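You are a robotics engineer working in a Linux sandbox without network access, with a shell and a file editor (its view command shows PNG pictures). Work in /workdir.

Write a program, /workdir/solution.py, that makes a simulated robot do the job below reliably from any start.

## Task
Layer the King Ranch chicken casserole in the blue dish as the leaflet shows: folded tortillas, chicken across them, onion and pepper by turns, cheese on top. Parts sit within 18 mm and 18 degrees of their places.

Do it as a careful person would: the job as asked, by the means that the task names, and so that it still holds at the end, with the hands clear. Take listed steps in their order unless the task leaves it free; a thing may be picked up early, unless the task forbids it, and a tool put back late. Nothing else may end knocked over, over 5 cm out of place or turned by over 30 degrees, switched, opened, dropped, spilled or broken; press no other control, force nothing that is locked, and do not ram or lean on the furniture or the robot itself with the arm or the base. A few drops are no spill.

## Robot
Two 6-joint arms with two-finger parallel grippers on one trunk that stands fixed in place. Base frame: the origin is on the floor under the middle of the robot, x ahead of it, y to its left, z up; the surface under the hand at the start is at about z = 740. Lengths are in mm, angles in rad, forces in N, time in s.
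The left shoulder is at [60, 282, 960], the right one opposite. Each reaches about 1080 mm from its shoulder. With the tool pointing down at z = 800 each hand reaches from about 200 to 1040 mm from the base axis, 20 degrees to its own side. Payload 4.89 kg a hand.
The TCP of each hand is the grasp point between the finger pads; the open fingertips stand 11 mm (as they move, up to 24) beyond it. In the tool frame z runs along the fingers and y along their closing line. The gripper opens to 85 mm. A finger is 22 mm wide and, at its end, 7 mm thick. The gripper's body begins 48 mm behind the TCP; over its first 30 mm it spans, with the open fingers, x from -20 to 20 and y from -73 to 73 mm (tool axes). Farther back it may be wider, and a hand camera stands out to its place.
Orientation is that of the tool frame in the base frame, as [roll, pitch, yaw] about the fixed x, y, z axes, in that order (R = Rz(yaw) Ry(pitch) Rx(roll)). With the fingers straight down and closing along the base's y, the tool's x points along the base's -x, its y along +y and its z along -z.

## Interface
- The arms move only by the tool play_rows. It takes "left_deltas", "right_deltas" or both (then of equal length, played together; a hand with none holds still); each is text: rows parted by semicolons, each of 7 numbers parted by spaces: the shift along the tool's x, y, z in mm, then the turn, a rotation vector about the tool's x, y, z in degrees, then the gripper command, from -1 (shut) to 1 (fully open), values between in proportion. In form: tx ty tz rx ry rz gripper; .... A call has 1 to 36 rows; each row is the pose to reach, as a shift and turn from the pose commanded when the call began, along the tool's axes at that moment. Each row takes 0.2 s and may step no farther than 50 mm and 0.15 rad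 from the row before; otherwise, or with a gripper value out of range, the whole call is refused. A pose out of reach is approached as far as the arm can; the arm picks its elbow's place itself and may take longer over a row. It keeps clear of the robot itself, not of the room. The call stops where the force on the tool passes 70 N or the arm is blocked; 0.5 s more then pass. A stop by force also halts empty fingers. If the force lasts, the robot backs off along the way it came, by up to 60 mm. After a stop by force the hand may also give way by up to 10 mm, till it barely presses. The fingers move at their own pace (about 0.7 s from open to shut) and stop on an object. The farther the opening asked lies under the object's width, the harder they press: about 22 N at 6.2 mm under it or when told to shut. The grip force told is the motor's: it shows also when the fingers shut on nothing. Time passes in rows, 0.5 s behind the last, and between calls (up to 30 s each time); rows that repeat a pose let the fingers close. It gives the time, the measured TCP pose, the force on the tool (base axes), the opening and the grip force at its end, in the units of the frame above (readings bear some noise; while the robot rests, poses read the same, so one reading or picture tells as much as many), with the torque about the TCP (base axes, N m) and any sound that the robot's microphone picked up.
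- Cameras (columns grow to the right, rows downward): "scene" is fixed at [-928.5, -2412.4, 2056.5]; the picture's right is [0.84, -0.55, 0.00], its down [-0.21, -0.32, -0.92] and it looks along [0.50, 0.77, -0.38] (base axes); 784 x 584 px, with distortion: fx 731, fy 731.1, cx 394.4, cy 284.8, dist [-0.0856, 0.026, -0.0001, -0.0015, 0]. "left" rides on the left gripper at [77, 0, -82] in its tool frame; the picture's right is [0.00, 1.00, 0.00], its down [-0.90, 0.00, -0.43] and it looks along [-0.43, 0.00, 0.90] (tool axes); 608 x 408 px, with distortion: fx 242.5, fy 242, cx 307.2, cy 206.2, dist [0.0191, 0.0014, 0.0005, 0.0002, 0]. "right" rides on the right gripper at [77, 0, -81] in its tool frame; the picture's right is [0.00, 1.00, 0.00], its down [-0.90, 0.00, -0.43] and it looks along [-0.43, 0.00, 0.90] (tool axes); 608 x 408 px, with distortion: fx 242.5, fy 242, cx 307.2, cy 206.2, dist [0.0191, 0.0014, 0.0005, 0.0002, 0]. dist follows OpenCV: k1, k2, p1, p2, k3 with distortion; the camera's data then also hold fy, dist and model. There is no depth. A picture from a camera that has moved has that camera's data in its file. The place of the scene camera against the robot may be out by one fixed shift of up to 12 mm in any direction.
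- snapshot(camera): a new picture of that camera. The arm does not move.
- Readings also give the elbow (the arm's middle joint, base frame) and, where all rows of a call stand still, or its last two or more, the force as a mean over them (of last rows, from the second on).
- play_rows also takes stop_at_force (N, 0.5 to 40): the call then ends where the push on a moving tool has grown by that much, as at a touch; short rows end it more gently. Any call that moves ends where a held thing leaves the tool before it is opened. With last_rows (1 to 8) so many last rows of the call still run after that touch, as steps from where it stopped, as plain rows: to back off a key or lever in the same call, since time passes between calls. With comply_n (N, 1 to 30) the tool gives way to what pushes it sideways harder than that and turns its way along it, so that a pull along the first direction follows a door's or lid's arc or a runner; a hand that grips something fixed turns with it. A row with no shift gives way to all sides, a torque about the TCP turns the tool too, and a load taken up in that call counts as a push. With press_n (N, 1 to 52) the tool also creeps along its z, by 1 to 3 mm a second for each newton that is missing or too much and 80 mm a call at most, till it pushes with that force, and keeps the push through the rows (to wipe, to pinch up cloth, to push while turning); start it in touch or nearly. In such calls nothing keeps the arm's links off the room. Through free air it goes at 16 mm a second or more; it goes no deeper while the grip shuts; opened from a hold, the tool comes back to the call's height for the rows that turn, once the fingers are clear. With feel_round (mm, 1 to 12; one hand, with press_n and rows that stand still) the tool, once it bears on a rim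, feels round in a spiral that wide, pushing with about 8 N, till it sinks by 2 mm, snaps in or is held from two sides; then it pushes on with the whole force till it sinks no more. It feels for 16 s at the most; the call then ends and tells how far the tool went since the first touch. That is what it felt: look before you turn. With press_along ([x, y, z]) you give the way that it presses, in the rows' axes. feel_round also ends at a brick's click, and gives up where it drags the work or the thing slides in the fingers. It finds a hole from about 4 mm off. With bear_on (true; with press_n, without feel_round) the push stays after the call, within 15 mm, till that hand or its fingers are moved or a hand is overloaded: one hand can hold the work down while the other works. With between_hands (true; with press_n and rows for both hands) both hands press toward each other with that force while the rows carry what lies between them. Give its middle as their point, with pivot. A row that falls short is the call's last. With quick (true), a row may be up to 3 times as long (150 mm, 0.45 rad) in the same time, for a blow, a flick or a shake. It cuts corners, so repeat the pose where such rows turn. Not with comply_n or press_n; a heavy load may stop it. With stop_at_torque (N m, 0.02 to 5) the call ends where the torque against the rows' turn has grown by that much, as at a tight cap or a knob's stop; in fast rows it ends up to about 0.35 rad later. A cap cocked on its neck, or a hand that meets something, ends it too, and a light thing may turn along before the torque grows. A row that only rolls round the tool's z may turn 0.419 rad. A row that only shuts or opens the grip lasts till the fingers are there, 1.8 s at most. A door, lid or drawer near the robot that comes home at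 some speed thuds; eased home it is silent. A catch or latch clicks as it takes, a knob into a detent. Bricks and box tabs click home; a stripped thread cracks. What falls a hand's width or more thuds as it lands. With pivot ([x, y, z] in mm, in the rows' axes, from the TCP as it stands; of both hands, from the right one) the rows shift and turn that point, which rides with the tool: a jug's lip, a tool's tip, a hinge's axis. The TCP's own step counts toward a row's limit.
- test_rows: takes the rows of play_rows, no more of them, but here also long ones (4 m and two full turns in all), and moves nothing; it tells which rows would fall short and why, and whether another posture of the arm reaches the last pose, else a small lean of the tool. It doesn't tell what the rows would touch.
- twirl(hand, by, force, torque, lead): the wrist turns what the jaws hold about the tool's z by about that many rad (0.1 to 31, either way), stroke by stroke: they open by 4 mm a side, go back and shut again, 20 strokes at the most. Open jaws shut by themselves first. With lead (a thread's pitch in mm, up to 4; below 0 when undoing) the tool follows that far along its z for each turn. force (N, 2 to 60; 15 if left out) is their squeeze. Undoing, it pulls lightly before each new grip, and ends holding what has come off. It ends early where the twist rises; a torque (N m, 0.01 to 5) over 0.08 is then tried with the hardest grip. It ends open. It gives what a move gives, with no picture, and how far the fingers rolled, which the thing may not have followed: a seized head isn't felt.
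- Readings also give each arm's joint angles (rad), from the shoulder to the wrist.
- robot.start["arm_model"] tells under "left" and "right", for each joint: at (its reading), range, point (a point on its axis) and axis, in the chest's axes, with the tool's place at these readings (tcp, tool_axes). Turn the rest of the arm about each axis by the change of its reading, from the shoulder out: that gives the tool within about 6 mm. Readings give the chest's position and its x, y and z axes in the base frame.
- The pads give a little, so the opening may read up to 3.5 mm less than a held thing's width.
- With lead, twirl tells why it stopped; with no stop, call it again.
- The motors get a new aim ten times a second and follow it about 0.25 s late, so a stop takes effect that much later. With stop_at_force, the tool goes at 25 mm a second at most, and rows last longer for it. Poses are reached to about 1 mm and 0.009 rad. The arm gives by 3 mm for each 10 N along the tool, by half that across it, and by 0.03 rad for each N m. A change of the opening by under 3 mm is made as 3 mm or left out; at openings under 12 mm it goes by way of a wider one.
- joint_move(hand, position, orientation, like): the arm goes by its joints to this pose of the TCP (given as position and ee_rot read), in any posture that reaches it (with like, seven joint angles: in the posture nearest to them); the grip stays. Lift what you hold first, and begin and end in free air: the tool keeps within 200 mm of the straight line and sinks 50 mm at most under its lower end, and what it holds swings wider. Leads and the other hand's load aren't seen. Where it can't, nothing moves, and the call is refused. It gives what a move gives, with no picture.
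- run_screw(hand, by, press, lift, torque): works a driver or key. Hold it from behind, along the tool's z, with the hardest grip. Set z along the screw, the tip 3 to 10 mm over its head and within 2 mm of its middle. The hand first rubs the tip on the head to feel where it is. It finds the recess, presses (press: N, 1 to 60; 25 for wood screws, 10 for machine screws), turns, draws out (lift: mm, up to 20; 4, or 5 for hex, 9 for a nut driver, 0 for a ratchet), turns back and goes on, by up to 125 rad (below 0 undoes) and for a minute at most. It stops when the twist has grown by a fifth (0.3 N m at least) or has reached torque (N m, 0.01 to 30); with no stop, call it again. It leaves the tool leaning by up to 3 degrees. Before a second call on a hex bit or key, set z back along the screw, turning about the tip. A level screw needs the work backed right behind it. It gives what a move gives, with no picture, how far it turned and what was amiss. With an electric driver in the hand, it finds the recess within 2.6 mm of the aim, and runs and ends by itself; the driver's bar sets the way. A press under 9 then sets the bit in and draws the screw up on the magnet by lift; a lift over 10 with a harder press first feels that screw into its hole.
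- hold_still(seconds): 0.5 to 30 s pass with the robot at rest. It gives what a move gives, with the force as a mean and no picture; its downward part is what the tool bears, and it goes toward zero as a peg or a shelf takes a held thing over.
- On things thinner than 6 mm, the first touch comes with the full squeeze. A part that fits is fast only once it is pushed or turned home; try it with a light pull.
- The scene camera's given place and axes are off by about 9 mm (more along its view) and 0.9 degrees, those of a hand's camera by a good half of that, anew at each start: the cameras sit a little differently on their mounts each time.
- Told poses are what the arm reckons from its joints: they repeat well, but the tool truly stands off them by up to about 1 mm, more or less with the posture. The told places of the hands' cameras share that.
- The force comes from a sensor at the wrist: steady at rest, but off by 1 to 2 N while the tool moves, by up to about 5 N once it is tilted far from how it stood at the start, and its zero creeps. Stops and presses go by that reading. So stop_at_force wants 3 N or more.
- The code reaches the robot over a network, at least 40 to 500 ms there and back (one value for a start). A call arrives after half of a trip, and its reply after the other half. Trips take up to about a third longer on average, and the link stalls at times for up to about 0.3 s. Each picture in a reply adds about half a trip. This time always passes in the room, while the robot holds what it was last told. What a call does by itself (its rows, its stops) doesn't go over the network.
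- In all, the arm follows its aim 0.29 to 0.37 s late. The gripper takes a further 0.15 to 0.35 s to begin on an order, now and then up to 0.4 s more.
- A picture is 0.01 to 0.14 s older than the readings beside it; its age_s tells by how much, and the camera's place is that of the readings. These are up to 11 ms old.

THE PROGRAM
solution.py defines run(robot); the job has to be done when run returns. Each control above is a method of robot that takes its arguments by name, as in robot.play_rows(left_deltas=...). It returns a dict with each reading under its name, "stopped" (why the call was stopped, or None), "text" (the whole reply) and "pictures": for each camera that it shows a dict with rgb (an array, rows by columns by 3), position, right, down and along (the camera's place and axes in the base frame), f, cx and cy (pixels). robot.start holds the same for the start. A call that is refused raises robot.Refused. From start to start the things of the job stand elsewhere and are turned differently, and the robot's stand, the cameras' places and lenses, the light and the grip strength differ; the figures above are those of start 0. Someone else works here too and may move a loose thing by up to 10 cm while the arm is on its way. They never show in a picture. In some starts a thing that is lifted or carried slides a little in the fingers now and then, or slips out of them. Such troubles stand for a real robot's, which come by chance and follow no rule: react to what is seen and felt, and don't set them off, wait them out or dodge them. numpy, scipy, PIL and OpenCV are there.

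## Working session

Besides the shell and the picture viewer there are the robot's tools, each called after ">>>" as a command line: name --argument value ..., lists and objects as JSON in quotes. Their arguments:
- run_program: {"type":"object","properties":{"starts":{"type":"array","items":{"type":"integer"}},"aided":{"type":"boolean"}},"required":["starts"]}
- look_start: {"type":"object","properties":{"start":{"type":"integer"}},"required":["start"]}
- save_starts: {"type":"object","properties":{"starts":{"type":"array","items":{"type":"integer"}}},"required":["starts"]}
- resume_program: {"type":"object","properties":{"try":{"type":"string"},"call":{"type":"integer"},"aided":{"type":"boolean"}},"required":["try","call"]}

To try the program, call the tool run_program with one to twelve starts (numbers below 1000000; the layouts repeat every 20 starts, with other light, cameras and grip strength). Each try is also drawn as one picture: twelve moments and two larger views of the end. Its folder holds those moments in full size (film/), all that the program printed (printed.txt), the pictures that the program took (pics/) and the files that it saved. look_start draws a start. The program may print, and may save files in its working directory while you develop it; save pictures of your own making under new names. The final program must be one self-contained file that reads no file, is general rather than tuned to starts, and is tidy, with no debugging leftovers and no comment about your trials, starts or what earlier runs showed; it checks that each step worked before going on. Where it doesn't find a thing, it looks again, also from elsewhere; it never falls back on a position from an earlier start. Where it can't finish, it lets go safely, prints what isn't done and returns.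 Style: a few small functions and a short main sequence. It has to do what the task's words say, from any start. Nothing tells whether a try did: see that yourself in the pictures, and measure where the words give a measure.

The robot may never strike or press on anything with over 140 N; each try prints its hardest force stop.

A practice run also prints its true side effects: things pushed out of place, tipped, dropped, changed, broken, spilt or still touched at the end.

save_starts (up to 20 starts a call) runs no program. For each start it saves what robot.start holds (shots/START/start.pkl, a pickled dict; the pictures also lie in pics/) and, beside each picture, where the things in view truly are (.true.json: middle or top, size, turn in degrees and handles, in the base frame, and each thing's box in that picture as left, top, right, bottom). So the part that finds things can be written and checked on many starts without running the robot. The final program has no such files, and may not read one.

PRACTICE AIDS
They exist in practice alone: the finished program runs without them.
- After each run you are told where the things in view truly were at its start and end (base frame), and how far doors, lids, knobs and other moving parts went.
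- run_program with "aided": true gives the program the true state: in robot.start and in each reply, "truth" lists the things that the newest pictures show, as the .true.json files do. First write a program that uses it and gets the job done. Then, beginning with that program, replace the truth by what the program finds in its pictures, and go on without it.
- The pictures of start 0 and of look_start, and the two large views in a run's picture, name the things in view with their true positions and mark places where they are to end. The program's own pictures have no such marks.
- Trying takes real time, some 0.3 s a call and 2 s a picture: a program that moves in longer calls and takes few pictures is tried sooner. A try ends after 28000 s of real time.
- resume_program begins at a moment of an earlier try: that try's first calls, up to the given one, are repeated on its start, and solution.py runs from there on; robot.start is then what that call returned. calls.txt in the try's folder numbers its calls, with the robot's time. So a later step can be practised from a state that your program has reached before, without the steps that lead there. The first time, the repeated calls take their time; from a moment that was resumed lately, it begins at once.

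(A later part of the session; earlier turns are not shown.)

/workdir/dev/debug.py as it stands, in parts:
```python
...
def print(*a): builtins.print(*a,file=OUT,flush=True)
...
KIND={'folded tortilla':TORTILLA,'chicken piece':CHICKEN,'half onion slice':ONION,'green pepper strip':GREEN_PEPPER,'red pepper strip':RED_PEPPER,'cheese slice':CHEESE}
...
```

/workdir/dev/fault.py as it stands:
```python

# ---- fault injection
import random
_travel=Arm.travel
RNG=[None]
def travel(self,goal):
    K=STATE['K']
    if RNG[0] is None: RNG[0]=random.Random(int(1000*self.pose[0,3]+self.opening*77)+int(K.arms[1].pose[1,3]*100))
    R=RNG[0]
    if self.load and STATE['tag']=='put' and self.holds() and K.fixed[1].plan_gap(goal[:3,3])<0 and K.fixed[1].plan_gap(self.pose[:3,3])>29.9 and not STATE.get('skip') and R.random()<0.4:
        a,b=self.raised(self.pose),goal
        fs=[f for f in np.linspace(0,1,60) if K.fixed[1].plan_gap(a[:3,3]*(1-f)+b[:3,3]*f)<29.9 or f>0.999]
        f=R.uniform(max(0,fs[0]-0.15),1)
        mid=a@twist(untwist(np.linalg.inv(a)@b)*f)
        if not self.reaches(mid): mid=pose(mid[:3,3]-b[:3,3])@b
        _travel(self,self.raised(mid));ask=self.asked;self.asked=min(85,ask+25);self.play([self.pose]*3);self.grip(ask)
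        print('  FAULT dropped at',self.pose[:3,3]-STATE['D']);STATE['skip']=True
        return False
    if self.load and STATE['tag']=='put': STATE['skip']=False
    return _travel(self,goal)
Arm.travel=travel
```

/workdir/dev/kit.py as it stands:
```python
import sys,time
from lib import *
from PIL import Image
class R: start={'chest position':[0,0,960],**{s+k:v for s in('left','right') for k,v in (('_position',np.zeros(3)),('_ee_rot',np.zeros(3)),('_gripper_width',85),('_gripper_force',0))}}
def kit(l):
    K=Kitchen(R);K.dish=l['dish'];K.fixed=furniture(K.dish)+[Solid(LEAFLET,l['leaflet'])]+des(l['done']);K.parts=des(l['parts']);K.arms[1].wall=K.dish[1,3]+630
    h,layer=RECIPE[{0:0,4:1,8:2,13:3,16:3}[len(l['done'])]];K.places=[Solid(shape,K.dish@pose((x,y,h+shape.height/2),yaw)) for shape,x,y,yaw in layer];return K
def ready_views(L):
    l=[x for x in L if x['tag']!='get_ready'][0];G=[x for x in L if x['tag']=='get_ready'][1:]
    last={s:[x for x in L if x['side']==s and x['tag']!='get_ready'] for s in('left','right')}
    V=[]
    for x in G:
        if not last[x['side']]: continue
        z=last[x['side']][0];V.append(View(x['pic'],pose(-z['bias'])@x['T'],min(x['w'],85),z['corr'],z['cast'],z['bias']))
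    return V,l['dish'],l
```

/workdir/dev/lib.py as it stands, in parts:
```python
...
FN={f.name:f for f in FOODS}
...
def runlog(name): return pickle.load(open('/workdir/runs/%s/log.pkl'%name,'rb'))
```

>>> run_program --starts '[37,27,35,32]' --aided true

```text
start 37: the program ran to its end; ended at 1695 s after 630 calls; force stops 0; side effects: none; picture: runs/020_start37/film.png
truly, at the start (base frame, mm): folded tortilla middle [565.0, 345.0, 761.0], turned -90.0 degrees; folded tortilla middle [565.0, 425.0, 761.0], turned -90.0 degrees; folded tortilla middle [735.0, 345.0, 761.0], turned -90.0 degrees; folded tortilla middle [769.0, 527.0, 761.0], turned -2.0 degrees; chicken piece middle [530.0, -136.0, 763.0], turned -90.0 degrees; chicken piece middle [610.0, -136.0, 763.0], turned -90.0 degrees; chicken piece middle [690.0, -136.0, 763.0], turned -90.0 degrees; chicken piece middle [770.0, -136.0, 763.0], turned -90.0 degrees; half onion slice middle [448.0, -223.0, 754.0], turned 155.0 degrees; half onion slice middle [645.0, -268.0, 761.0], turned 145.0 degrees; half onion slice middle [824.0, -265.0, 761.0], turned -104.0 degrees; green pepper strip middle [539.0, 522.0, 761.0], turned -36.0 degrees; red pepper strip middle [667.0, 521.0, 761.0], turned 153.0 degrees; cheese slice middle [796.0, 255.0, 759.0], turned 176.0 degrees; cheese slice middle [785.0, 120.0, 759.0], turned -90.0 degrees; cheese slice middle [817.0, 13.0, 759.0], turned 103.0 degrees
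truly, at the end (base frame, mm): folded tortilla middle [580.0, 89.0, 769.0], turned -90.0 degrees; folded tortilla middle [580.0, 214.0, 769.0], turned -90.0 degrees; folded tortilla middle [581.0, 153.0, 769.0], turned -90.0 degrees; folded tortilla middle [578.0, 28.0, 769.0], turned -90.0 degrees; chicken piece middle [616.0, 182.0, 785.0], turned -90.0 degrees; chicken piece middle [549.0, 59.0, 785.0], turned -90.0 degrees; chicken piece middle [615.0, 58.0, 785.0], turned -90.0 degrees; chicken piece middle [546.0, 183.0, 785.0], turned -90.0 degrees; half onion slice middle [582.0, 122.0, 801.0], turned -90.0 degrees; half onion slice middle [583.0, 218.0, 801.0], turned -91.0 degrees; half onion slice middle [582.0, 24.0, 801.0], turned -91.0 degrees; green pepper strip middle [579.0, 168.0, 801.0], turned -90.0 degrees; red pepper strip middle [580.0, 73.0, 801.0], turned -91.0 degrees; cheese slice middle [578.0, 119.0, 813.0], turned 90.0 degrees; cheese slice middle [581.0, 32.0, 813.0], turned -90.0 degrees; cheese slice middle [582.0, 208.0, 813.0], turned 90.0 degrees

start 27: the program ran to its end; ended at 1076 s after 445 calls; force stops 0; side effects: none; picture: runs/020_start27/film.png
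truly, at the start (base frame, mm): folded tortilla middle [494.0, 192.0, 757.0], turned 104.0 degrees; folded tortilla middle [615.0, 275.0, 761.0], turned -90.0 degrees; folded tortilla middle [785.0, 195.0, 761.0], turned -90.0 degrees; folded tortilla middle [785.0, 275.0, 761.0], turned -90.0 degrees; chicken piece middle [580.0, -286.0, 763.0], turned -90.0 degrees; chicken piece middle [660.0, -286.0, 763.0], turned -90.0 degrees; chicken piece middle [729.0, -270.0, 763.0], turned 91.0 degrees; chicken piece middle [854.0, -303.0, 763.0], turned 149.0 degrees; half onion slice middle [589.0, -456.0, 755.0], turned -67.0 degrees; half onion slice middle [700.0, -398.0, 761.0], turned -90.0 degrees; half onion slice middle [834.0, -395.0, 761.0], turned 83.0 degrees; green pepper strip middle [562.0, 342.0, 761.0], turned -68.0 degrees; red pepper strip middle [689.0, 356.0, 761.0], turned 125.0 degrees; cheese slice middle [813.0, 71.0, 759.0], turned -123.0 degrees; cheese slice middle [785.0, -24.0, 759.0], turned -159.0 degrees; cheese slice middle [836.0, -184.0, 759.0], turned 131.0 degrees
truly, at the end (base frame, mm): folded tortilla middle [628.0, -39.0, 769.0], turned -94.0 degrees; folded tortilla middle [631.0, 65.0, 769.0], turned -89.0 degrees; folded tortilla middle [630.0, -127.0, 769.0], turned -89.0 degrees; folded tortilla middle [632.0, 11.0, 769.0], turned -94.0 degrees; chicken piece middle [597.0, -92.0, 785.0], turned -90.0 degrees; chicken piece middle [664.0, -92.0, 785.0], turned -90.0 degrees; chicken piece middle [596.0, 34.0, 785.0], turned 90.0 degrees; chicken piece middle [665.0, 33.0, 785.0], turned 88.0 degrees; half onion slice middle [631.0, -31.0, 801.0], turned -90.0 degrees; half onion slice middle [631.0, 67.0, 801.0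], turned -91.0 degrees; half onion slice middle [631.0, -129.0, 801.0], turned -91.0 degrees; green pepper strip middle [630.0, 19.0, 801.0], turned -90.0 degrees; red pepper strip middle [629.0, -76.0, 801.0], turned -90.0 degrees; cheese slice middle [631.0, -31.0, 813.0], turned -90.0 degrees; cheese slice middle [631.0, -119.0, 813.0], turned -90.0 degrees; cheese slice middle [631.0, 57.0, 813.0], turned 90.0 degrees

start 35: the program ran to its end; ended at 1600 s after 663 calls; force stops 0; side effects: none; picture: runs/020_start35/film.png
truly, at the start (base frame, mm): folded tortilla middle [565.0, 245.0, 761.0], turned -90.0 degrees; folded tortilla middle [565.0, 325.0, 761.0], turned -90.0 degrees; folded tortilla middle [735.0, 245.0, 761.0], turned -90.0 degrees; folded tortilla middle [735.0, 325.0, 761.0], turned -90.0 degrees; chicken piece middle [492.0, -264.0, 763.0], turned -179.0 degrees; chicken piece middle [610.0, -236.0, 763.0], turned -90.0 degrees; chicken piece middle [690.0, -236.0, 763.0], turned -90.0 degrees; chicken piece middle [781.0, -211.0, 763.0], turned -123.0 degrees; half onion slice middle [507.0, -379.0, 761.0], turned -47.0 degrees; half onion slice middle [642.0, -379.0, 761.0], turned -173.0 degrees; half onion slice middle [768.0, -348.0, 761.0], turned -90.0 degrees; green pepper strip middle [516.0, 435.0, 758.0], turned 17.0 degrees; red pepper strip middle [768.0, 424.0, 759.0], turned 50.0 degrees; cheese slice middle [732.0, 149.0, 759.0], turned -41.0 degrees; cheese slice middle [785.0, 34.0, 759.0], turned 32.0 degrees; cheese slice middle [739.0, -75.0, 759.0], turned -99.0 degrees
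truly, at the end (base frame, mm): folded tortilla middle [580.0, 55.0, 769.0], turned -90.0 degrees; folded tortilla middle [581.0, -72.0, 769.0], turned -89.0 degrees; folded tortilla middle [580.0, 115.0, 769.0], turned -90.0 degrees; folded tortilla middle [581.0, -11.0, 769.0], turned -90.0 degrees; chicken piece middle [614.0, -43.0, 785.0], turned -90.0 degrees; chicken piece middle [550.0, -53.0, 785.0], turned -90.0 degrees; chicken piece middle [547.0, 82.0, 785.0], turned -90.0 degrees; chicken piece middle [614.0, 81.0, 785.0], turned -90.0 degrees; half onion slice middle [581.0, -80.0, 801.0], turned -89.0 degrees; half onion slice middle [578.0, 20.0, 801.0], turned -88.0 degrees; half onion slice middle [580.0, 117.0, 801.0], turned -89.0 degrees; green pepper strip middle [576.0, 71.0, 801.0], turned -91.0 degrees; red pepper strip middle [579.0, -28.0, 801.0], turned -91.0 degrees; cheese slice middle [581.0, -69.0, 813.0], turned -90.0 degrees; cheese slice middle [579.0, 108.0, 813.0], turned 90.0 degrees; cheese slice middle [582.0, 21.0, 813.0], turned -90.0 degrees

start 32: the program ran to its end; ended at 1644 s after 631 calls; force stops 0; side effects: none; picture: runs/020_start32/film.png
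truly, at the start (base frame, mm): folded tortilla middle [615.0, 195.0, 761.0], turned -90.0 degrees; folded tortilla middle [615.0, 275.0, 761.0], turned -90.0 degrees; folded tortilla middle [785.0, 195.0, 761.0], turned -90.0 degrees; folded tortilla middle [865.0, 341.0, 761.0], turned 15.0 degrees; chicken piece middle [541.0, -292.0, 763.0], turned -150.0 degrees; chicken piece middle [660.0, -286.0, 763.0], turned -90.0 degrees; chicken piece middle [740.0, -286.0, 763.0], turned -90.0 degrees; chicken piece middle [842.0, -287.0, 763.0], turned -46.0 degrees; half onion slice middle [565.0, -433.0, 761.0], turned 156.0 degrees; half onion slice middle [739.0, -453.0, 757.0], turned -11.0 degrees; half onion slice middle [834.0, -448.0, 759.0], turned 47.0 degrees; green pepper strip middle [589.0, 374.0, 761.0], turned -67.0 degrees; red pepper strip middle [727.0, 392.0, 757.0], turned -117.0 degrees; cheese slice middle [835.0, 78.0, 759.0], turned -90.0 degrees; cheese slice middle [843.0, -5.0, 759.0], turned -10.0 degrees; cheese slice middle [859.0, -95.0, 759.0], turned -8.0 degrees
truly, at the end (base frame, mm): folded tortilla middle [631.0, -61.0, 769.0], turned -90.0 degrees; folded tortilla middle [631.0, 4.0, 769.0], turned -90.0 degrees; folded tortilla middle [630.0, -122.0, 769.0], turned -90.0 degrees; folded tortilla middle [628.0, 67.0, 769.0], turned -90.0 degrees; chicken piece middle [596.0, -92.0, 785.0], turned -90.0 degrees; chicken piece middle [596.0, 32.0, 785.0], turned -90.0 degrees; chicken piece middle [673.0, -90.0, 785.0], turned -91.0 degrees; chicken piece middle [664.0, 31.0, 785.0], turned -90.0 degrees; half onion slice middle [628.0, 67.0, 801.0], turned -90.0 degrees; half onion slice middle [630.0, -128.0, 801.0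], turned -91.0 degrees; half onion slice middle [631.0, -30.0, 801.0], turned -90.0 degrees; green pepper strip middle [630.0, 19.0, 801.0], turned -90.0 degrees; red pepper strip middle [631.0, -80.0, 801.0], turned -90.0 degrees; cheese slice middle [630.0, -30.0, 813.0], turned -90.0 degrees; cheese slice middle [629.0, -119.0, 813.0], turned -90.0 degrees; cheese slice middle [629.0, 58.0, 813.0], turned -90.0 degrees
```

```bash
cd /workdir/runs; for d in 020_*; do echo "== $d faults $(grep -c FAULT $d/log.txt) real-slips $(grep -c 'held thing left' $d/log.txt)"; grep -E "DRAG|SEARCH|GONE|> None|pick False|RESULT|END|Not fin|Trace" $d/log.txt | cut -c1-130; done
```

```text
== 020_start27 faults 1 real-slips 0
  pick False last 0.17 3.1
RESULT worst 24 ['tortilla 24 -4 0']
END t=1076 cpu=240
== 020_start32 faults 6 real-slips 1
  pick False last 0.86 2.1
  pick False last 0.25 4.6
RESULT worst 10 []
END t=1644 cpu=511
== 020_start35 faults 7 real-slips 3
  pick False last 0.26 1.8
  plan 2 tortilla@[  0. -32. 769.] y0 t0 -> None cpu 7
RESULT worst 180 ['chicken 13 0 0', 'onion 3 1 180']
END t=1600 cpu=458
== 020_start37 faults 5 real-slips 0
  plan 1 chicken@[-34.1 -61.9 785. ] y90 t0 -> None cpu 8
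  pick False last 0.69 3.4
  pick False last 0.54 1.0
  DRAG True chicken@[  -9.3 -139.4  834.2] y102 t1 cpu 54
  DRAG True chicken@[ -40.8 -154.3  833.4] y102 t1 cpu 51
  pick False last 0.26 8.0
#605 t=1641 examine GONE cheese@[215.4 134.9 757.5] y-4 t1 None None
RESULT worst 4 []
END t=1695 cpu=542
```

```bash
cd /workdir/runs; awk '/plan . chicken/{exit} 1' 020_start27/log.txt | grep -vE "grip|ASTRAY None|TRAVEL" | cut -c1-250 | tail -n 26
```

```text
  seen tor 1 95 769 y1 t0
  truth fol 0 95 769 y-89 t0
  plan 3 tortilla@[ -0.1 -96.  769. ] y-0 t0 -> left cost 9.0 open 64 tilt 0 held [-0.   0.  16.6]  cpu 6
#57 t=155 examine tortilla@[154.8 224.8 761.1] y0 t0 0.94 err [ 0.3 -0.7  0.1] tilt 0
  plan 1 tortilla@[ -0.1 -96.  769. ] y-0 t0 -> left cost 9.0 open 64 tilt 0 held [-0.   0.  16.6]  cpu 1
  pick True last 0.89 0.8
   inhand err [0.2 1.5 0. ] yaw 0 tilt 20 20 
  put tortilla@[ -0.1 -91.  769. ] y-0 t0
  seen tor 1 -94 769 y-0 t0 | tor 1 95 769 y1 t1
  truth fol 0 95 769 y-89 t0 | fol -1 -92 769 y-90 t0
  plan 2 tortilla@[  0.  32. 769.] y-0 t0 -> left cost 3.0 open 64 tilt 0 held [-0.   0.  16.6]  cpu 0
#77 t=196 examine tortilla@[154.8 304.7 760.5] y-0 t0 0.95 err [ 0.3 -0.7 -0.5] tilt 0
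  plan 1 tortilla@[  0.  32. 769.] y-0 t0 -> left cost 3.1 open 64 tilt 0 held [-0.   0.  16.6]  cpu 0
  pick True last 0.89 0.5
   inhand err [0.6 1.3 0.2] yaw -0 tilt 10 10 
  put tortilla@[  0.  32. 769.] y-0 t0
  seen tor 1 -94 769 y-0 t1 | tor 1 34 769 y-0 t0 | tor 1 95 768 y1 t1
  truth fol 0 95 769 y-89 t0 | fol -1 -92 769 y-90 t0 | fol 0 34 769 y-90 t0
  plan 1 tortilla@[ -0. -32. 769.] y-0 t0 -> left cost 4.5 open 64 tilt 8 held [-0.   0.  18.6]  cpu 0
#97 t=235 examine tortilla@[-136.8  222.   758. ] y-166 t9 0.96 err [-0.3 -0.4  1. ] tilt 9
  plan 1 tortilla@[ -0. -32. 769.] y-0 t0 -> left cost 4.5 open 64 tilt 9 held [-0.   0.  18.6]  cpu 1
  pick True last 0.85 2.7
   inhand err [1.4 0.9 0.8] yaw 0 tilt 3 5 
  put tortilla@[ -0. -32. 769.] y-0 t0
  seen tor 1 34 769 y0 t0 | tor 1 95 768 y1 t1 | tor 1 -94 769 y-1 t1 | tor -1 -33 769 y-0 t0
  truth fol -2 -32 769 y-90 t0 | fol 0 95 769 y-89 t0 | fol -1 -92 769 y-90 t0 | fol 0 34 769 y-90 t0
```

```bash
cd /workdir/dev; cat > /tmp/b6.py <<'EOF'
import sys;sys.path.insert(0,'/workdir/dev')
from kit import *
import glob,os
for name in sorted(os.path.basename(p) for p in glob.glob('/workdir/runs/0[12]*') if os.path.exists(p+'/log.pkl') and p[-11:]>'' ):
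    if name<'011': continue
    L=runlog(name);last={};out=[]
    for l in L:
        if l.get('leaflet') is None: continue
        for k,(n,at) in enumerate(l['done']):
            T=[t for t in l['truth'] if KIND.get(t['name']) is FN[n] and np.linalg.norm(at[:3,3]-t['centre'])<28]
            if T:
                c=np.array(min(T,key=lambda t:np.linalg.norm(at[:3,3]-t['centre']))['centre'])
                if k in last and np.linalg.norm(c-last[k])>3.5: out.append('#%d %s %s %s'%(l['n'],l['tag'],n[:3],c-last[k]))
                last[k]=c
    if out: print(name,out)
EOF
python /tmp/b6.py; grep -A26 FAULT ../runs/020_start27/log.txt | grep -vE "ASTRAY|TRAVEL" | cut -c1-180
```

```text
020_start27 ['#201 put tor [1. 5. 0.]', '#201 put tor [ 0. 21.  0.]', '#206 inspect tor [ 0. -4.  0.]']
  FAULT dropped at [ -19.7 -137.9  867.7]
  put None
  seen 
  truth 
  plan 3 chicken@[ 34.  62. 785.] y90 t0 -> right cost 2.8 open 59 tilt 8 held [-0.   0.  16.4]  cpu 0
#146 t=367 examine chicken@[ 224.  -272.7  762.7] y149 t1 0.96 err [ 0.5 -0.2 -0.3] tilt 0
  plan 1 chicken@[ 34.  62. 785.] y90 t0 -> right cost 1.9 open 59 tilt 1 held [-0.   0.  15.4]  cpu 0
   grip 41.5 -> 43.6 7.1N
  pick True last 0.94 1.5
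   inhand err [-0.5 -0.4 -0.1] yaw -0 tilt 4 5 
   grip 50.0 -> 50.4 0.0N
  put chicken@[ 34.  62. 785.] y90 t0
  seen chi 35 62 785 y88 t0
  truth chi -20 -137 835 y-90 t0 | chi 34 62 785 y88 t0
  plan 2 chicken@[-34.  62. 785.] y90 t0 -> right cost 3.3 open 54 tilt 1 held [-0.   0.  15.4]  cpu 0
#166 t=412 examine chicken@[  29.9 -256.   762.5] y90 t1 0.99 err [ 0.4 -0.4 -0.5] tilt 0
  plan 1 chicken@[-34.  62. 785.] y90 t0 -> right cost 3.3 open 54 tilt 1 held [-0.   0.  15.4]  cpu 0
  pick False last 0.17 3.1
  plan 2 chicken@[-34.  62. 785.] y90 t0 -> right cost 3.3 open 54 tilt 0 held [-0.   0.  15.4]  cpu 0
#174 t=430 examine chicken@[  99.  -240.4  762.5] y91 t0 0.98 err [ 0.5 -0.8 -0.5] tilt 0
  plan 1 chicken@[-34.  62. 785.] y90 t0 -> right cost 1.8 open 59 tilt 0 held [-0.   0.  15.4]  cpu 0
   grip 41.5 -> 43.6 7.0N
  pick True last 0.95 0.7
   inhand err [-1.1 -0.7 -0.2] yaw -0 tilt 5 5 
```

```bash
cd /workdir/dev; wc -l p*.py; cat build.sh; cat p7_work.py
```

```text
   83 p1_geom.py
  158 p2_shapes.py
  160 p3_see.py
  183 p4_find.py
  135 p5_arm.py
  149 p6_plan.py
  314 p7_work.py
 1182 total
#!/bin/bash
cd /workdir/dev; cat p[0-9]_*.py > ../solution.py; [ "$1" = clean ] || cat debug.py >> ../solution.py; [ "$1" = fault ] && cat fault.py >> ../solution.py; python -c "import ast;ast.parse(open('../solution.py').read())"; wc -l ../solution.py


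# ---------------------------------------------------------------- the work

CLOSE = ((-35, 60, 195, 0), (-35, -60, 195, 0), (-105, 0, 195, 0))
HIGH = ((-70, 0, 330, 0),)
SLANT = ((-150, 0, 280, 0),)
ROUND_DISH = ((-50, 0, 310, 0), (-75, -35, 350, 80), (-75, 35, 350, -80))
INTO_DISH = ((-50, 55, 245, 0), (-50, -55, 245, 0))
BOARD_TO_WALL = 630


class Kitchen:
    """The robot's arms and what is known of the things on the table.

    fixed holds the furniture, the leaflet and the finished layers, parts all that is still loose or
    in the layer at hand, places that layer's places, and mishaps the spots where a try went wrong.
    """

    def __init__(self, robot):
        self.arms = Arm(robot, "right"), Arm(robot, "left")
        self.busy, self.searches = self.arms[1], 0
        self.dish, self.fixed, self.parts, self.places, self.mishaps = None, [], [], [], []

    def use(self, arm):
        """Make room for this arm."""
        if arm is not self.busy:
            self.busy.travel(self.busy.rest)
        self.busy = arm
        return arm

    def find_dish(self):
        rim = TABLE + BOARD.height + DISH.height
        for x, y in product((630, 430, 830), (40, -260, 300)):
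            for view in self.use(self.arms[y > 100]).look((x, y, TABLE), ((-85, 0, 420, 0),)):
                for _, guess in scan(view, [DISH], (250, -600, rim), (1100, 700, rim))[:3]:
                    dish, sure = fit(Solid(DISH, guess.pose @ pose((0, 0, -DISH.height / 2))), [view], [],
                                     (30, 30, 10, 1, 1, 10), (20, 14, 9, 6, 4))
                    if sure > 0.5:
                        return pose((*dish.centre[:2], rim - DISH.height), wrap(2 * heading(dish.pose[:3, 0])) / 2)
        raise Stuck("the blue dish was not found")

    def sweep(self, arm, xs, ys):
        """Views from high over the arm's side of the table."""
        return [view for x in xs for y in (ys if x == xs[0] else ys[::-1])
                for view in self.use(arm).look(carry(self.dish, np.array([x, arm.sign * y, 8.0])), HIGH)]

    def true_up(self, arm):
        """Calibrate the arm's camera on the dish, which the first arm thereby places; gives the views taken."""
        views = []
        for stations in (ROUND_DISH, INTO_DISH, HIGH):
            views += self.use(arm).look(self.dish[:3, 3], stations) + self.sweep(arm, (190, -40), (0, 300))
            dish, correction, sure = calibrate(views, self.dish)
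            if sure > 0.7:
                break
        else:
            raise Stuck(f"the {arm.side} camera does not show the dish clearly")
        if not self.fixed:
            self.dish, self.fixed = dish, furniture(dish)
        arm.correction, arm.bias = correction, dish[:3, 3] - self.dish[:3, 3]
        arm.pose[:3, 3] -= arm.bias
        for view in views:
            view.pose = pose(-arm.bias) @ view.told @ correction
        colours = (view.colour(self.fixed[1]) for view in views)
        arm.cast[:] = next((colour for colour in colours if colour is not None), 0)
        return views

    def get_ready(self):
        """Find the dish, true up both cameras on it, and find the leaflet and the parts."""
        self.dish = self.find_dish()
        self.arms[1].wall = self.dish[1, 3] + BOARD_TO_WALL
        views = [view for arm in self.arms for view in self.true_up(arm)]
        self.fixed.append(find_leaflet(views, self.dish))
        self.note(views, self.dish[:3, 3], 700)

    def note(self, views, middle, radius, inside=False, astray=False):
        """Bring the parts round a point, inside the dish or outside it, up to date; gives those seen.

        astray also looks for parts that stand on edge or lie on others, on the dish's rim or on its handles.
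        """
        def box(shapes, near, far, side, floor, hidden=(), roll=0):
            low = np.maximum(middle[:2] - radius, self.dish[:2, 3] - (near, side))
            high = np.minimum(middle[:2] + radius, self.dish[:2, 3] + (far, side))
            return shapes, np.r_[low, floor + SCAN_HEIGHT], high, hidden, roll

        def gone(old):
            missed = old in known and any(Edges(view, old, 3, self.fixed[:4] + found).share > 0.8 for view in views)
            displaced = any(overlap(old, part) or part.gap(old.hull()).min() < -3 for part in found)
            return missed or displaced and (old in known or not self.in_dish(old))

        at_hand = [food for food in FOODS if food in [place.shape for place in self.places]]
        to_come = [food for food in FOODS if food not in [solid.shape for solid in self.fixed]]
        if inside:
            boxes = [box(at_hand, 115, 115, 165, self.places[0].hull()[:, 2].min())]
        else:
            boxes = [box(to_come, 330, 420, 620, self.dish[2, 3], [self.fixed[0], self.fixed[5]])]
        if astray:
            boxes += [box(at_hand, 220, 220, 270, self.dish[2, 3] + height, roll=roll)
                      for height, roll in ((35, 0), (70, 0), (20, 90), (50, 90))]
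        known = [old for old in self.parts
                 if self.in_dish(old) == inside and np.all(np.abs(old.centre - middle) < radius - 50)]
        likely = known + [place for place in self.places if inside and place not in self.placed()]
        least = SURE - 0.06 * min(self.searches, 2) * astray
        found = [part for part in find(views, boxes, likely, self.fixed, least) if self.in_dish(part) == inside]
        self.parts = [old for old in self.parts if not gone(old)] + found
        return found

    def in_dish(self, part):
        return self.fixed[1].plan_gap(part.centre) < 15

    def placed(self):
        """The filled places of the layer at hand, each with its part."""
        return {place: part for place, part in product(self.places, self.parts)
                if miss(part, place) < TOLERANCE + min(self.tries(part), 3)}

    def obstacles(self, without=None):
        return self.fixed + [part for part in self.parts if part is not without]

    def inspect(self, arm, astray=False):
        """See how the layer at hand lies in the dish; where a part is missing, look again from more sides."""
        middle, count = self.dish[:3, 3], len(self.parts)
        views = self.use(arm).look(middle, INTO_DISH + astray * (SLANT + HIGH))
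        self.note(views, middle, 280, inside=True, astray=astray)
        if astray:
            self.note(views, middle, 280, astray=True)
        elif len(self.parts) < count:
            self.inspect(arm, astray=True)

    def look_round(self, arm, point):
        """Look for a part that has been moved, dropped or dragged near a point."""
        spot = np.r_[point[:2], self.dish[2, 3]]
        if self.fixed[1].plan_gap(spot) > -30:
            self.note(arm.look(spot + (0, 0, 50), CLOSE[:2] + HIGH), spot, 260, astray=True)
        if self.fixed[1].plan_gap(spot) < 30:
            self.inspect(arm, astray=True)

    def search(self):
        """Look over the dish and the whole table afresh, from other places and with a more open mind each time."""
        self.inspect(self.busy, astray=True)
        xs, ys = ((200, -100), (40, 330)) if self.searches % 2 else ((260, 60, -160), (140, 430))
        for arm in sorted(self.arms, key=lambda arm: arm is not self.busy):
            self.note(self.sweep(arm, xs, ys), self.dish[:3, 3], 700)
        self.searches += 1

    def examine(self, arm, part):
        """The part as it is seen from close by; None if it is no longer there."""
        views = self.use(arm).look(part.centre, CLOSE)
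        found = [new for new in self.note(views, part.centre, 190, self.in_dish(part)) if new.shape is part.shape
                 and np.linalg.norm(new.centre - part.centre) < 35 and new not in self.placed().values()]
        if not found:
            self.mishaps.append(part.centre)
            self.look_round(arm, part.centre)
        return found[0] if found else None

    def tries(self, part):
        return sum(np.linalg.norm(part.centre - spot) < 20 for spot in self.mishaps)

    def arms_for(self, part):
        """The arms that may work on a part, that of its own side first."""
        side = part.centre[1] - self.dish[1, 3]
        return [arm for arm in self.arms[::-1 if side > 0 else 1] if arm.sign * side > -150]

    def plan(self, parts, place):
        """The best (part, arm, grasp) for a place; failing that, one by which to lay a part down better.

        What stands on edge, or lies astray in the dish and may hide another part, goes to the board first.
        """
        pairs = [(part, arm) for part in parts for arm in self.arms_for(part)]
        for goals in (turns(place), ()):
            best, least = None, np.inf
            for part, arm in pairs:
                extra = 3 * (arm is not self.busy) + 8 * self.tries(part)
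                aims = goals
                if goals and (standing(part) or self.in_dish(part)):
                    aims = self.spare_places(part, place)[:16]
                grasp = plan_grasp(arm, part, self.obstacles(part), aims, min(BUDGET, least - extra))
                if grasp:
                    best, least = (part, arm, grasp), grasp.cost + extra
            if best:
                return best
        return None

    def drag(self, part, place):
        """Draw a part home or into the open, with the shut fingers lightly on it; False if there is no way to."""
        for arm in self.arms_for(part):
            tool, way = plan_drag(arm, part, place, self.obstacles(part))
            if tool is not None:
                self.use(arm).asked = 0
                if arm.travel(pose((0, 0, 25)) @ tool):
                    arm.ease(pose((0, 0, -8)) @ tool, step=1)
                    arm.play([arm.pose] * 4 + line(arm.pose, pose(way) @ arm.pose, 3),
                             press_n=4, press_along=list(-arm.pose[2, :3]))
                    arm.travel(arm.raised(arm.pose))
                self.mishaps.append(part.centre)
                part.pose = pose(way) @ part.pose
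                self.look_round(arm, part.centre)
                return True
        return False

    def pick(self, arm, part, grasp):
        """Take the part, if it is still where it was, and lift it; False if that did not work."""
        above, leeway = grasp.tool @ pose((0, 0, -40)), self.tries(part)
        self.use(arm).asked = grasp.opening
        if not arm.travel(above):
            return False
        seen, sure = fit(part, [arm.snapshot()], self.fixed[:1], (10, 10, 1, 1, 1, 10))
        self.last = sure, miss(seen, part)
        if sure < 0.65 - 0.2 * leeway or miss(seen, part) > 5 + 3 * leeway:
            return False
        if arm.ease(grasp.tool @ pose((0, 0, 1.5 * min(leeway, 3)))) < 4.5 + 2.5 * leeway:
            arm.grip(grasp.width - part.shape.pinch)
            if not arm.holds(3):
                arm.grip(arm.asked - 3)
        if not arm.holds():
            arm.let_go(grasp.opening)
            return False
        self.parts.remove(part)
        arm.load = Solid(part.shape, np.linalg.inv(arm.pose) @ grasp.tool @ grasp.held.pose)
        arm.play(line(arm.pose, pose((0, 0, 25)) @ arm.pose, 9))
        return True

    def spare_places(self, part, place):
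        """Free places on the board, the best first, each with the part turned as for its place or any other way."""
        height = (BOARD.height + part.shape.height) / 2
        spots = carry(self.fixed[4].pose, np.array(list(product(range(-130, 140, 10), range(-340, 350, 10), [height]))))
        things = np.vstack([solid.hull() for solid in self.obstacles() if solid.shape is not BOARD])
        room = cKDTree(things[:, :2]).query(spots[:, :2])[0] * (self.fixed[1].plan_gap(spots) > 0)
        worth = np.minimum(room, part.shape.extent[0] + 35) - 0.05 * np.linalg.norm(spots - part.centre, axis=1)
        return [pose(spot, heading(place.pose[:3, 0]) + turn) for spot in spots[np.argsort(-worth)[:60:12]]
                for turn in (0, 180, 45, -45, 90, -90, 135, -135)]

    def put(self, arm, width, goal):
        """Lay the load at the goal, allowing for a slide in the fingers; the part as laid, or None."""
        for _ in range(2):
            release = plan_release(arm, arm.load, width, goal, self.obstacles())
            if not (release and arm.travel(arm.raised(release.tool)) and arm.holds()):
                return None
            before, arm.load = arm.load, find_load(arm.snapshot(), arm.pose, arm.load)
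            if arm.load is before:
                break
        else:
            return None
        if arm.ease(release.tool) > 10 or not arm.holds():
            return None
        arm.let_go(round(width) + LET_GO)
        return Solid(release.part.shape, pose((*(release.part.centre - goal[:3, 3])[:2], 0)) @ goal)

    def deliver(self, arm, part, grasp, place):
        """Lay the load at its place, else on the board for a new grasp, and see where it has ended."""
        goals = [] if grasp.goal is None else [grasp.goal]
        for goal in goals + self.spare_places(part, place):
            if not arm.holds():
                break
            laid = self.put(arm, grasp.width, goal)
            if laid:
                self.parts.append(laid)
                self.inspect(arm, astray=not self.in_dish(laid))
                return
        arm.set_down()
        self.look_round(arm, arm.pose[:3, 3])

    def bring(self, place, spare):
        """One try at bringing one of the spare parts to its place."""
        part = min(spare, key=self.tries)
        part, arm, _ = self.plan(spare, place) or (part, self.arms_for(part)[0], None)
        part = self.examine(arm, part)
        if not part:
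            return
        _, arm, grasp = self.plan([part], place) or (None, None, None)
        tries = self.tries(part)
        doubtful = not grasp or tries % 2 == 0 and (tries > 0 or grasp.weak)
        if not (doubtful and self.drag(part, place)) and grasp and self.pick(arm, part, grasp):
            self.deliver(arm, part, grasp, place)
        self.mishaps.append(part.centre)

    def lay(self, height, layer):
        """Fill the places of one layer, taking first what has gone astray in the dish."""
        self.places = [Solid(shape, self.dish @ pose((x, y, height + shape.height / 2), yaw))
                       for shape, x, y, yaw in layer]
        for _ in range(len(layer) + 14):
            placed = self.placed()
            empty = [place for place in self.places if place not in placed]
            loose = [part for part in self.parts if part not in placed.values()]
            if not empty:
                self.fixed, self.parts, self.searches = self.fixed + list(placed.values()), loose, 0
                return
            strays = [part for part in loose if self.in_dish(part) and self.tries(part) < 5
                      and part.shape in [place.shape for place in empty]]
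            if strays:
                empty.sort(key=lambda place: (place.shape is not strays[0].shape, min(miss(strays[0], place), NEARLY)))
            place = empty[0]
            spare = strays[:1] or [part for part in loose if part.shape is place.shape]
            if spare:
                self.bring(place, spare)
            else:
                self.search()
        raise Stuck(f"no {place.shape.name} could be brought to its place")

    def clear_hands(self):
        self.busy.set_down()
        self.busy.travel(self.busy.rest)


def run(robot):
    kitchen, layers = Kitchen(robot), list(RECIPE)
    try:
        kitchen.get_ready()
        while layers:
            kitchen.lay(*layers[0])
            layers.pop(0)
    except (Stuck, robot.Refused) as trouble:
        left = dict.fromkeys(shape.name for _, layer in layers for shape, *_ in layer)
        print(f"Not finished: {trouble}. Still to be laid: {', '.join(left)}.")
    kitchen.clear_hands()
```

```bash
cd /workdir/dev; cat p4_find.py
```

```text
# ---------------------------------------------------------------- finding

CELL = 3.0
SCAN_HEIGHT = 9
SURE, PLAUSIBLE = 0.72, 0.58
FLAT, FREE, UPRIGHT = (20, 20, 1, 1, 1, 20), (20, 20, 15, 40, 25, 20), (20, 20, 20, 10, 20, 25)


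@lru_cache(maxsize=None)
def template(shape, yaw, roll):
    """The slopes that the shape's outline leaves in a plan view; rolled on edge it looks about half as wide."""
    outline = shape.outline * (1, 0.55 if roll else 1) @ pose(yaw=yaw)[:2, :2].T
    half = int(np.hypot(*shape.extent[:2]) / CELL) + 1
    slopes = np.zeros((2 * half + 1, 2 * half + 1, 2), np.float32)
    np.add.at(slopes, tuple(np.rint(outline / CELL).astype(int).T + half), -outward(outline) / len(outline))
    return slopes


def scan(view, shapes, low, high, hidden=(), roll=0):
    """Rough poses (score, solid) of the shapes in a box, seen in a plan view at the box's floor."""
    grid = np.stack(np.meshgrid(*(np.arange(low[i], high[i], CELL) for i in (0, 1)), low[2], indexing="ij"), -1)
    grid = grid[:, :, 0]
    pixels, clear = view.project(grid), view.clear.copy()
    for solid in hidden:
        clear &= 1 - view.silhouette(solid.shape, solid.pose)[0]
    valid = (sample(clear, pixels) > 0) & (np.linalg.norm(grid - view.pose[:3, 3], axis=-1) < 650)
    if valid.sum() < 100:
        return []
    window = np.ix_(*(np.arange(at.min(), at.max() + 1) for at in np.nonzero(valid)))
    guesses = []
    for shape in shapes:
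        plan = cv2.GaussianBlur(np.subtract(*view.channel(shape, pixels[window])), (0, 0), 0.9)
        slopes = np.stack(np.gradient(plan), -1)
        slopes *= valid[window][..., None] / np.sqrt((slopes ** 2).sum(-1, keepdims=True) + 0.06 ** 2)
        half = len(template(shape, 0, roll)) // 2
        slopes = np.pad(slopes, ((half, half), (half, half), (0, 0)))
        yaws = range(0, 360 if shape in (ONION, *PEPPERS) else 180, 10)
        scores = np.array([cv2.matchTemplate(slopes, template(shape, yaw, roll), cv2.TM_CCORR) for yaw in yaws])
        best = scores.max(0)
        for i, j in np.argwhere((best > 0.4) & (best == cv2.dilate(best, np.ones((15, 15))))):
            at = pose(grid[window][i, j], yaws[scores[:, i, j].argmax()], roll=roll)
            guesses.append((best[i, j], Solid(shape, at)))
    return sorted(guesses, key=lambda guess: -guess[0])


def colour_match(view, solid):
    """1 where the picture has the food's colour inside its outline, falling toward 0 for others."""
    colour = view.colour(solid)
    if colour is None:
        return 0.0 if solid.shape in PEPPERS else 0.95
    spread = np.array([0.03, 0.1]) + 0.2 * np.abs(solid.shape.shades)
    return np.exp(-max(0, np.linalg.norm((colour - solid.shape.shades) / spread, axis=1).min() - 1.3) ** 2 / 4)


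def flap_outward(part, views):
    """The tortilla turned so that the curved edge of its flap lies toward +y."""
    def crease(at):
        lines = np.stack([arc(radius, 35, 145, (0, -50), 40) for radius in np.arange(64, 78)], 1)
        total = 0
        for view in views:
            pixels = view.project(carry(at, np.insert(lines, 2, 5, 2)))
            bend = gaussian_filter1d(sample(view.log, pixels).mean(2), 1.2, axis=1, order=2)[:, 3:-3]
            total += (np.abs(gaussian_filter1d(bend, 1.5, axis=0)).max(1) * sample(view.clear, pixels).min(1)).sum()
        return total

    part.pose = max((part.pose, part.pose @ pose(yaw=180)), key=crease)
    return part


def postures(guess, eye, board):
    """The ways in which a guessed part may lie, the likeliest first: (pose, slack of the fit)."""
    def at_height(z):
        at = guess.pose.copy()
        at[:3, 3] += (guess.centre - eye) * (z - guess.centre[2]) / (guess.centre[2] - eye[2])
        return at

    if standing(guess):
        return [(guess.pose @ pose(roll=roll), UPRIGHT) for roll in (0, 180)]
    floor = guess.centre[2] - SCAN_HEIGHT if board.plan_gap(guess.centre) < 0 else TABLE
    ways = [(at_height(floor + guess.shape.height / 2), slack) for slack in (FLAT, FREE)]
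    edge = board.plan_gap(guess.centre + np.insert(arc(10, 0, 345), 2, 0, 1))
    if abs(edge.mean()) < 29:
        downhill, leaning = pose(yaw=15 * edge.argmax()), at_height(TABLE + 17)
        leaning[:3, :3] = (downhill @ pose(pitch=22) @ downhill.T @ leaning)[:3, :3]
        ways.append((leaning, FREE))
    if guess.shape in PEPPERS:
        ways += [(at_height(floor + 12) @ pose(roll=roll), UPRIGHT) for roll in (90, -90)]
    return ways + [(at_height(floor + 18) @ pose(pitch=pitch, roll=roll), FREE)
                   for pitch, roll in ((24, 0), (-24, 0), (0, 28), (0, -28))]


def refine(shape, starts, views, fixed, neighbours=()):
    """How sure the best fit from these starts is, and the part as fitted."""
    board, blockers, fits = fixed[4], [fixed[0], *neighbours], []
    for at, slack in starts:
        part, sure = fit(Solid(shape, at), views, blockers, slack)
        if 0.5 < sure and tilt(part.pose) > 12:
            part, sure = fit(part, views, blockers, slack, (5, 5, 4, 3))
        sunk = np.maximum(-gap(part.hull(), fixed) - 2, 0)
        part.pose[2, 3] += sunk.max()
        doubt = 0.02 * sunk.max() + 0.2 * sunk.mean() + 0.001 * min(tilt(part.pose), 20)
        fits.append((sure - doubt + 0.03 * (slack is FLAT), part))
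        sure, part = max(fits, key=lambda entry: entry[0])
        if sure > (0.99, 0.95, 0.85)[min(len(fits), 3) - 1] + 0.1 * (shape in PEPPERS and len(fits) in (3, 4)):
            break
        if sure < 0.25 and shape not in PEPPERS:
            break
    if standing(part) and (part.centre - board.centre) / BOARD.extent ** 2 @ part.pose[:3, 2] < 0:
        part.pose = part.pose @ pose(pitch=180)
    return sure * max(colour_match(view, part) for view in views), part


def overlap(one, other):
    """Whether two solids take up much the same room."""
    outlines = [cv2.convexHull(np.float32(part.hull()[:, :2])) for part in (one, other)]
    return cv2.intersectConvexConvex(*outlines)[0] > 0.55 * min(map(cv2.contourArea, outlines))


def stacked(one, other):
    """Whether one of two parts rests on the other."""
    lower, upper = sorted((one, other), key=lambda part: part.centre[2])
    return upper.centre[2] > lower.centre[2] + 8 and -6 < lower.gap(upper.hull()).min() < 3


def choose(fitted, expected, least):
    """The fits that can be believed together, the surest first; less is asked where a part is expected."""
    parts = []
    for sure, part in sorted(fitted, key=lambda entry: -entry[0]):
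        rivals = [other for other in parts if overlap(part, other)]
        instead = not rivals and any(part.shape is other.shape and overlap(part, other) for other in expected)
        if sure > (PLAUSIBLE if instead or part in expected else least) and all(stacked(part, r) for r in rivals):
            parts.append(part)
            part.sure = sure
    return parts


def find(views, boxes, known, fixed, least):
    """The parts that the views show in the boxes or near their known places, the surest first."""
    fitted, expected, tried = [], [], []
    for old in known:
        seeing = [view for view in views if view.shows(old.centre)]
        inside = fixed[1].plan_gap(old.centre) < 0
        laid = inside and tilt(old.pose) < 4
        if seeing:
            starts = [(old.pose, slack) for slack in ((FLAT,) if laid else (FLAT, FREE))]
            sure, part = refine(old.shape, starts, seeing, fixed, [other for other in known if other is not old])
            fitted.append((sure + 0.1 * laid, part))
            if inside and sure + 0.1 * laid > PLAUSIBLE:
                expected.append(part)
    guesses = [(score * colour_match(view, guess) ** 0.5, guess, view)
               for view, box in product(views, boxes) for score, guess in scan(view, *box)]
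    for score, guess, view in sorted(guesses, key=lambda entry: -entry[0]):
        repeat = sum(guess.shape is old.shape and standing(guess) == standing(old)
                     and np.linalg.norm(guess.centre - old.centre) < 15 for old in tried)
        if score > 0.55 and repeat < 2 and not any(sure > 0.85 and overlap(guess, part) for sure, part in fitted):
            tried.append(guess)
            seeing = [other for other in views if other is view or other.shows(guess.centre)]
            fitted.append(refine(guess.shape, postures(guess, view.pose[:3, 3], fixed[4]), seeing, fixed))
    return [flap_outward(part, views) if part.shape is TORTILLA else part for part in choose(fitted, expected, least)]


def find_load(view, tool, load):
    """The held part in the tool's frame, moved to where the view shows it if it has slid along the pads."""
    def slid(shift):
        return Solid(load.shape, pose((shift, 0, 0)) @ load.pose)

    def agreement(shift):
        part, sure = fit(Solid(load.shape, tool @ slid(shift).pose), [view], [], (0.7,) * 6, (4, 3))
        return sure * colour_match(view, part)

    shifts = np.arange(-45, 46, 3)
    scores = np.array([agreement(shift) for shift in shifts])
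    clearly = scores.max() > max(0.5, scores[np.abs(shifts) <= 3].max() + 0.08)
    return slid(shifts[scores.argmax()]) if clearly and not standing(load) else load


def find_leaflet(views, dish):
    """The leaflet that leans behind the board."""
    guesses = [dish @ pose((275, y, -12), pitch=-60) @ pose((148.5, 0, -40)) for y in range(-140, 141, 70)]
    fits = [fit(Solid(LEAFLET, at), views, [], (30, 60, 20, 5, 0.1, 5), (60, 45, 30, 15, 8, 5, 5, 4)) for at in guesses]
    return max(fits, key=lambda result: result[1])[0]
```

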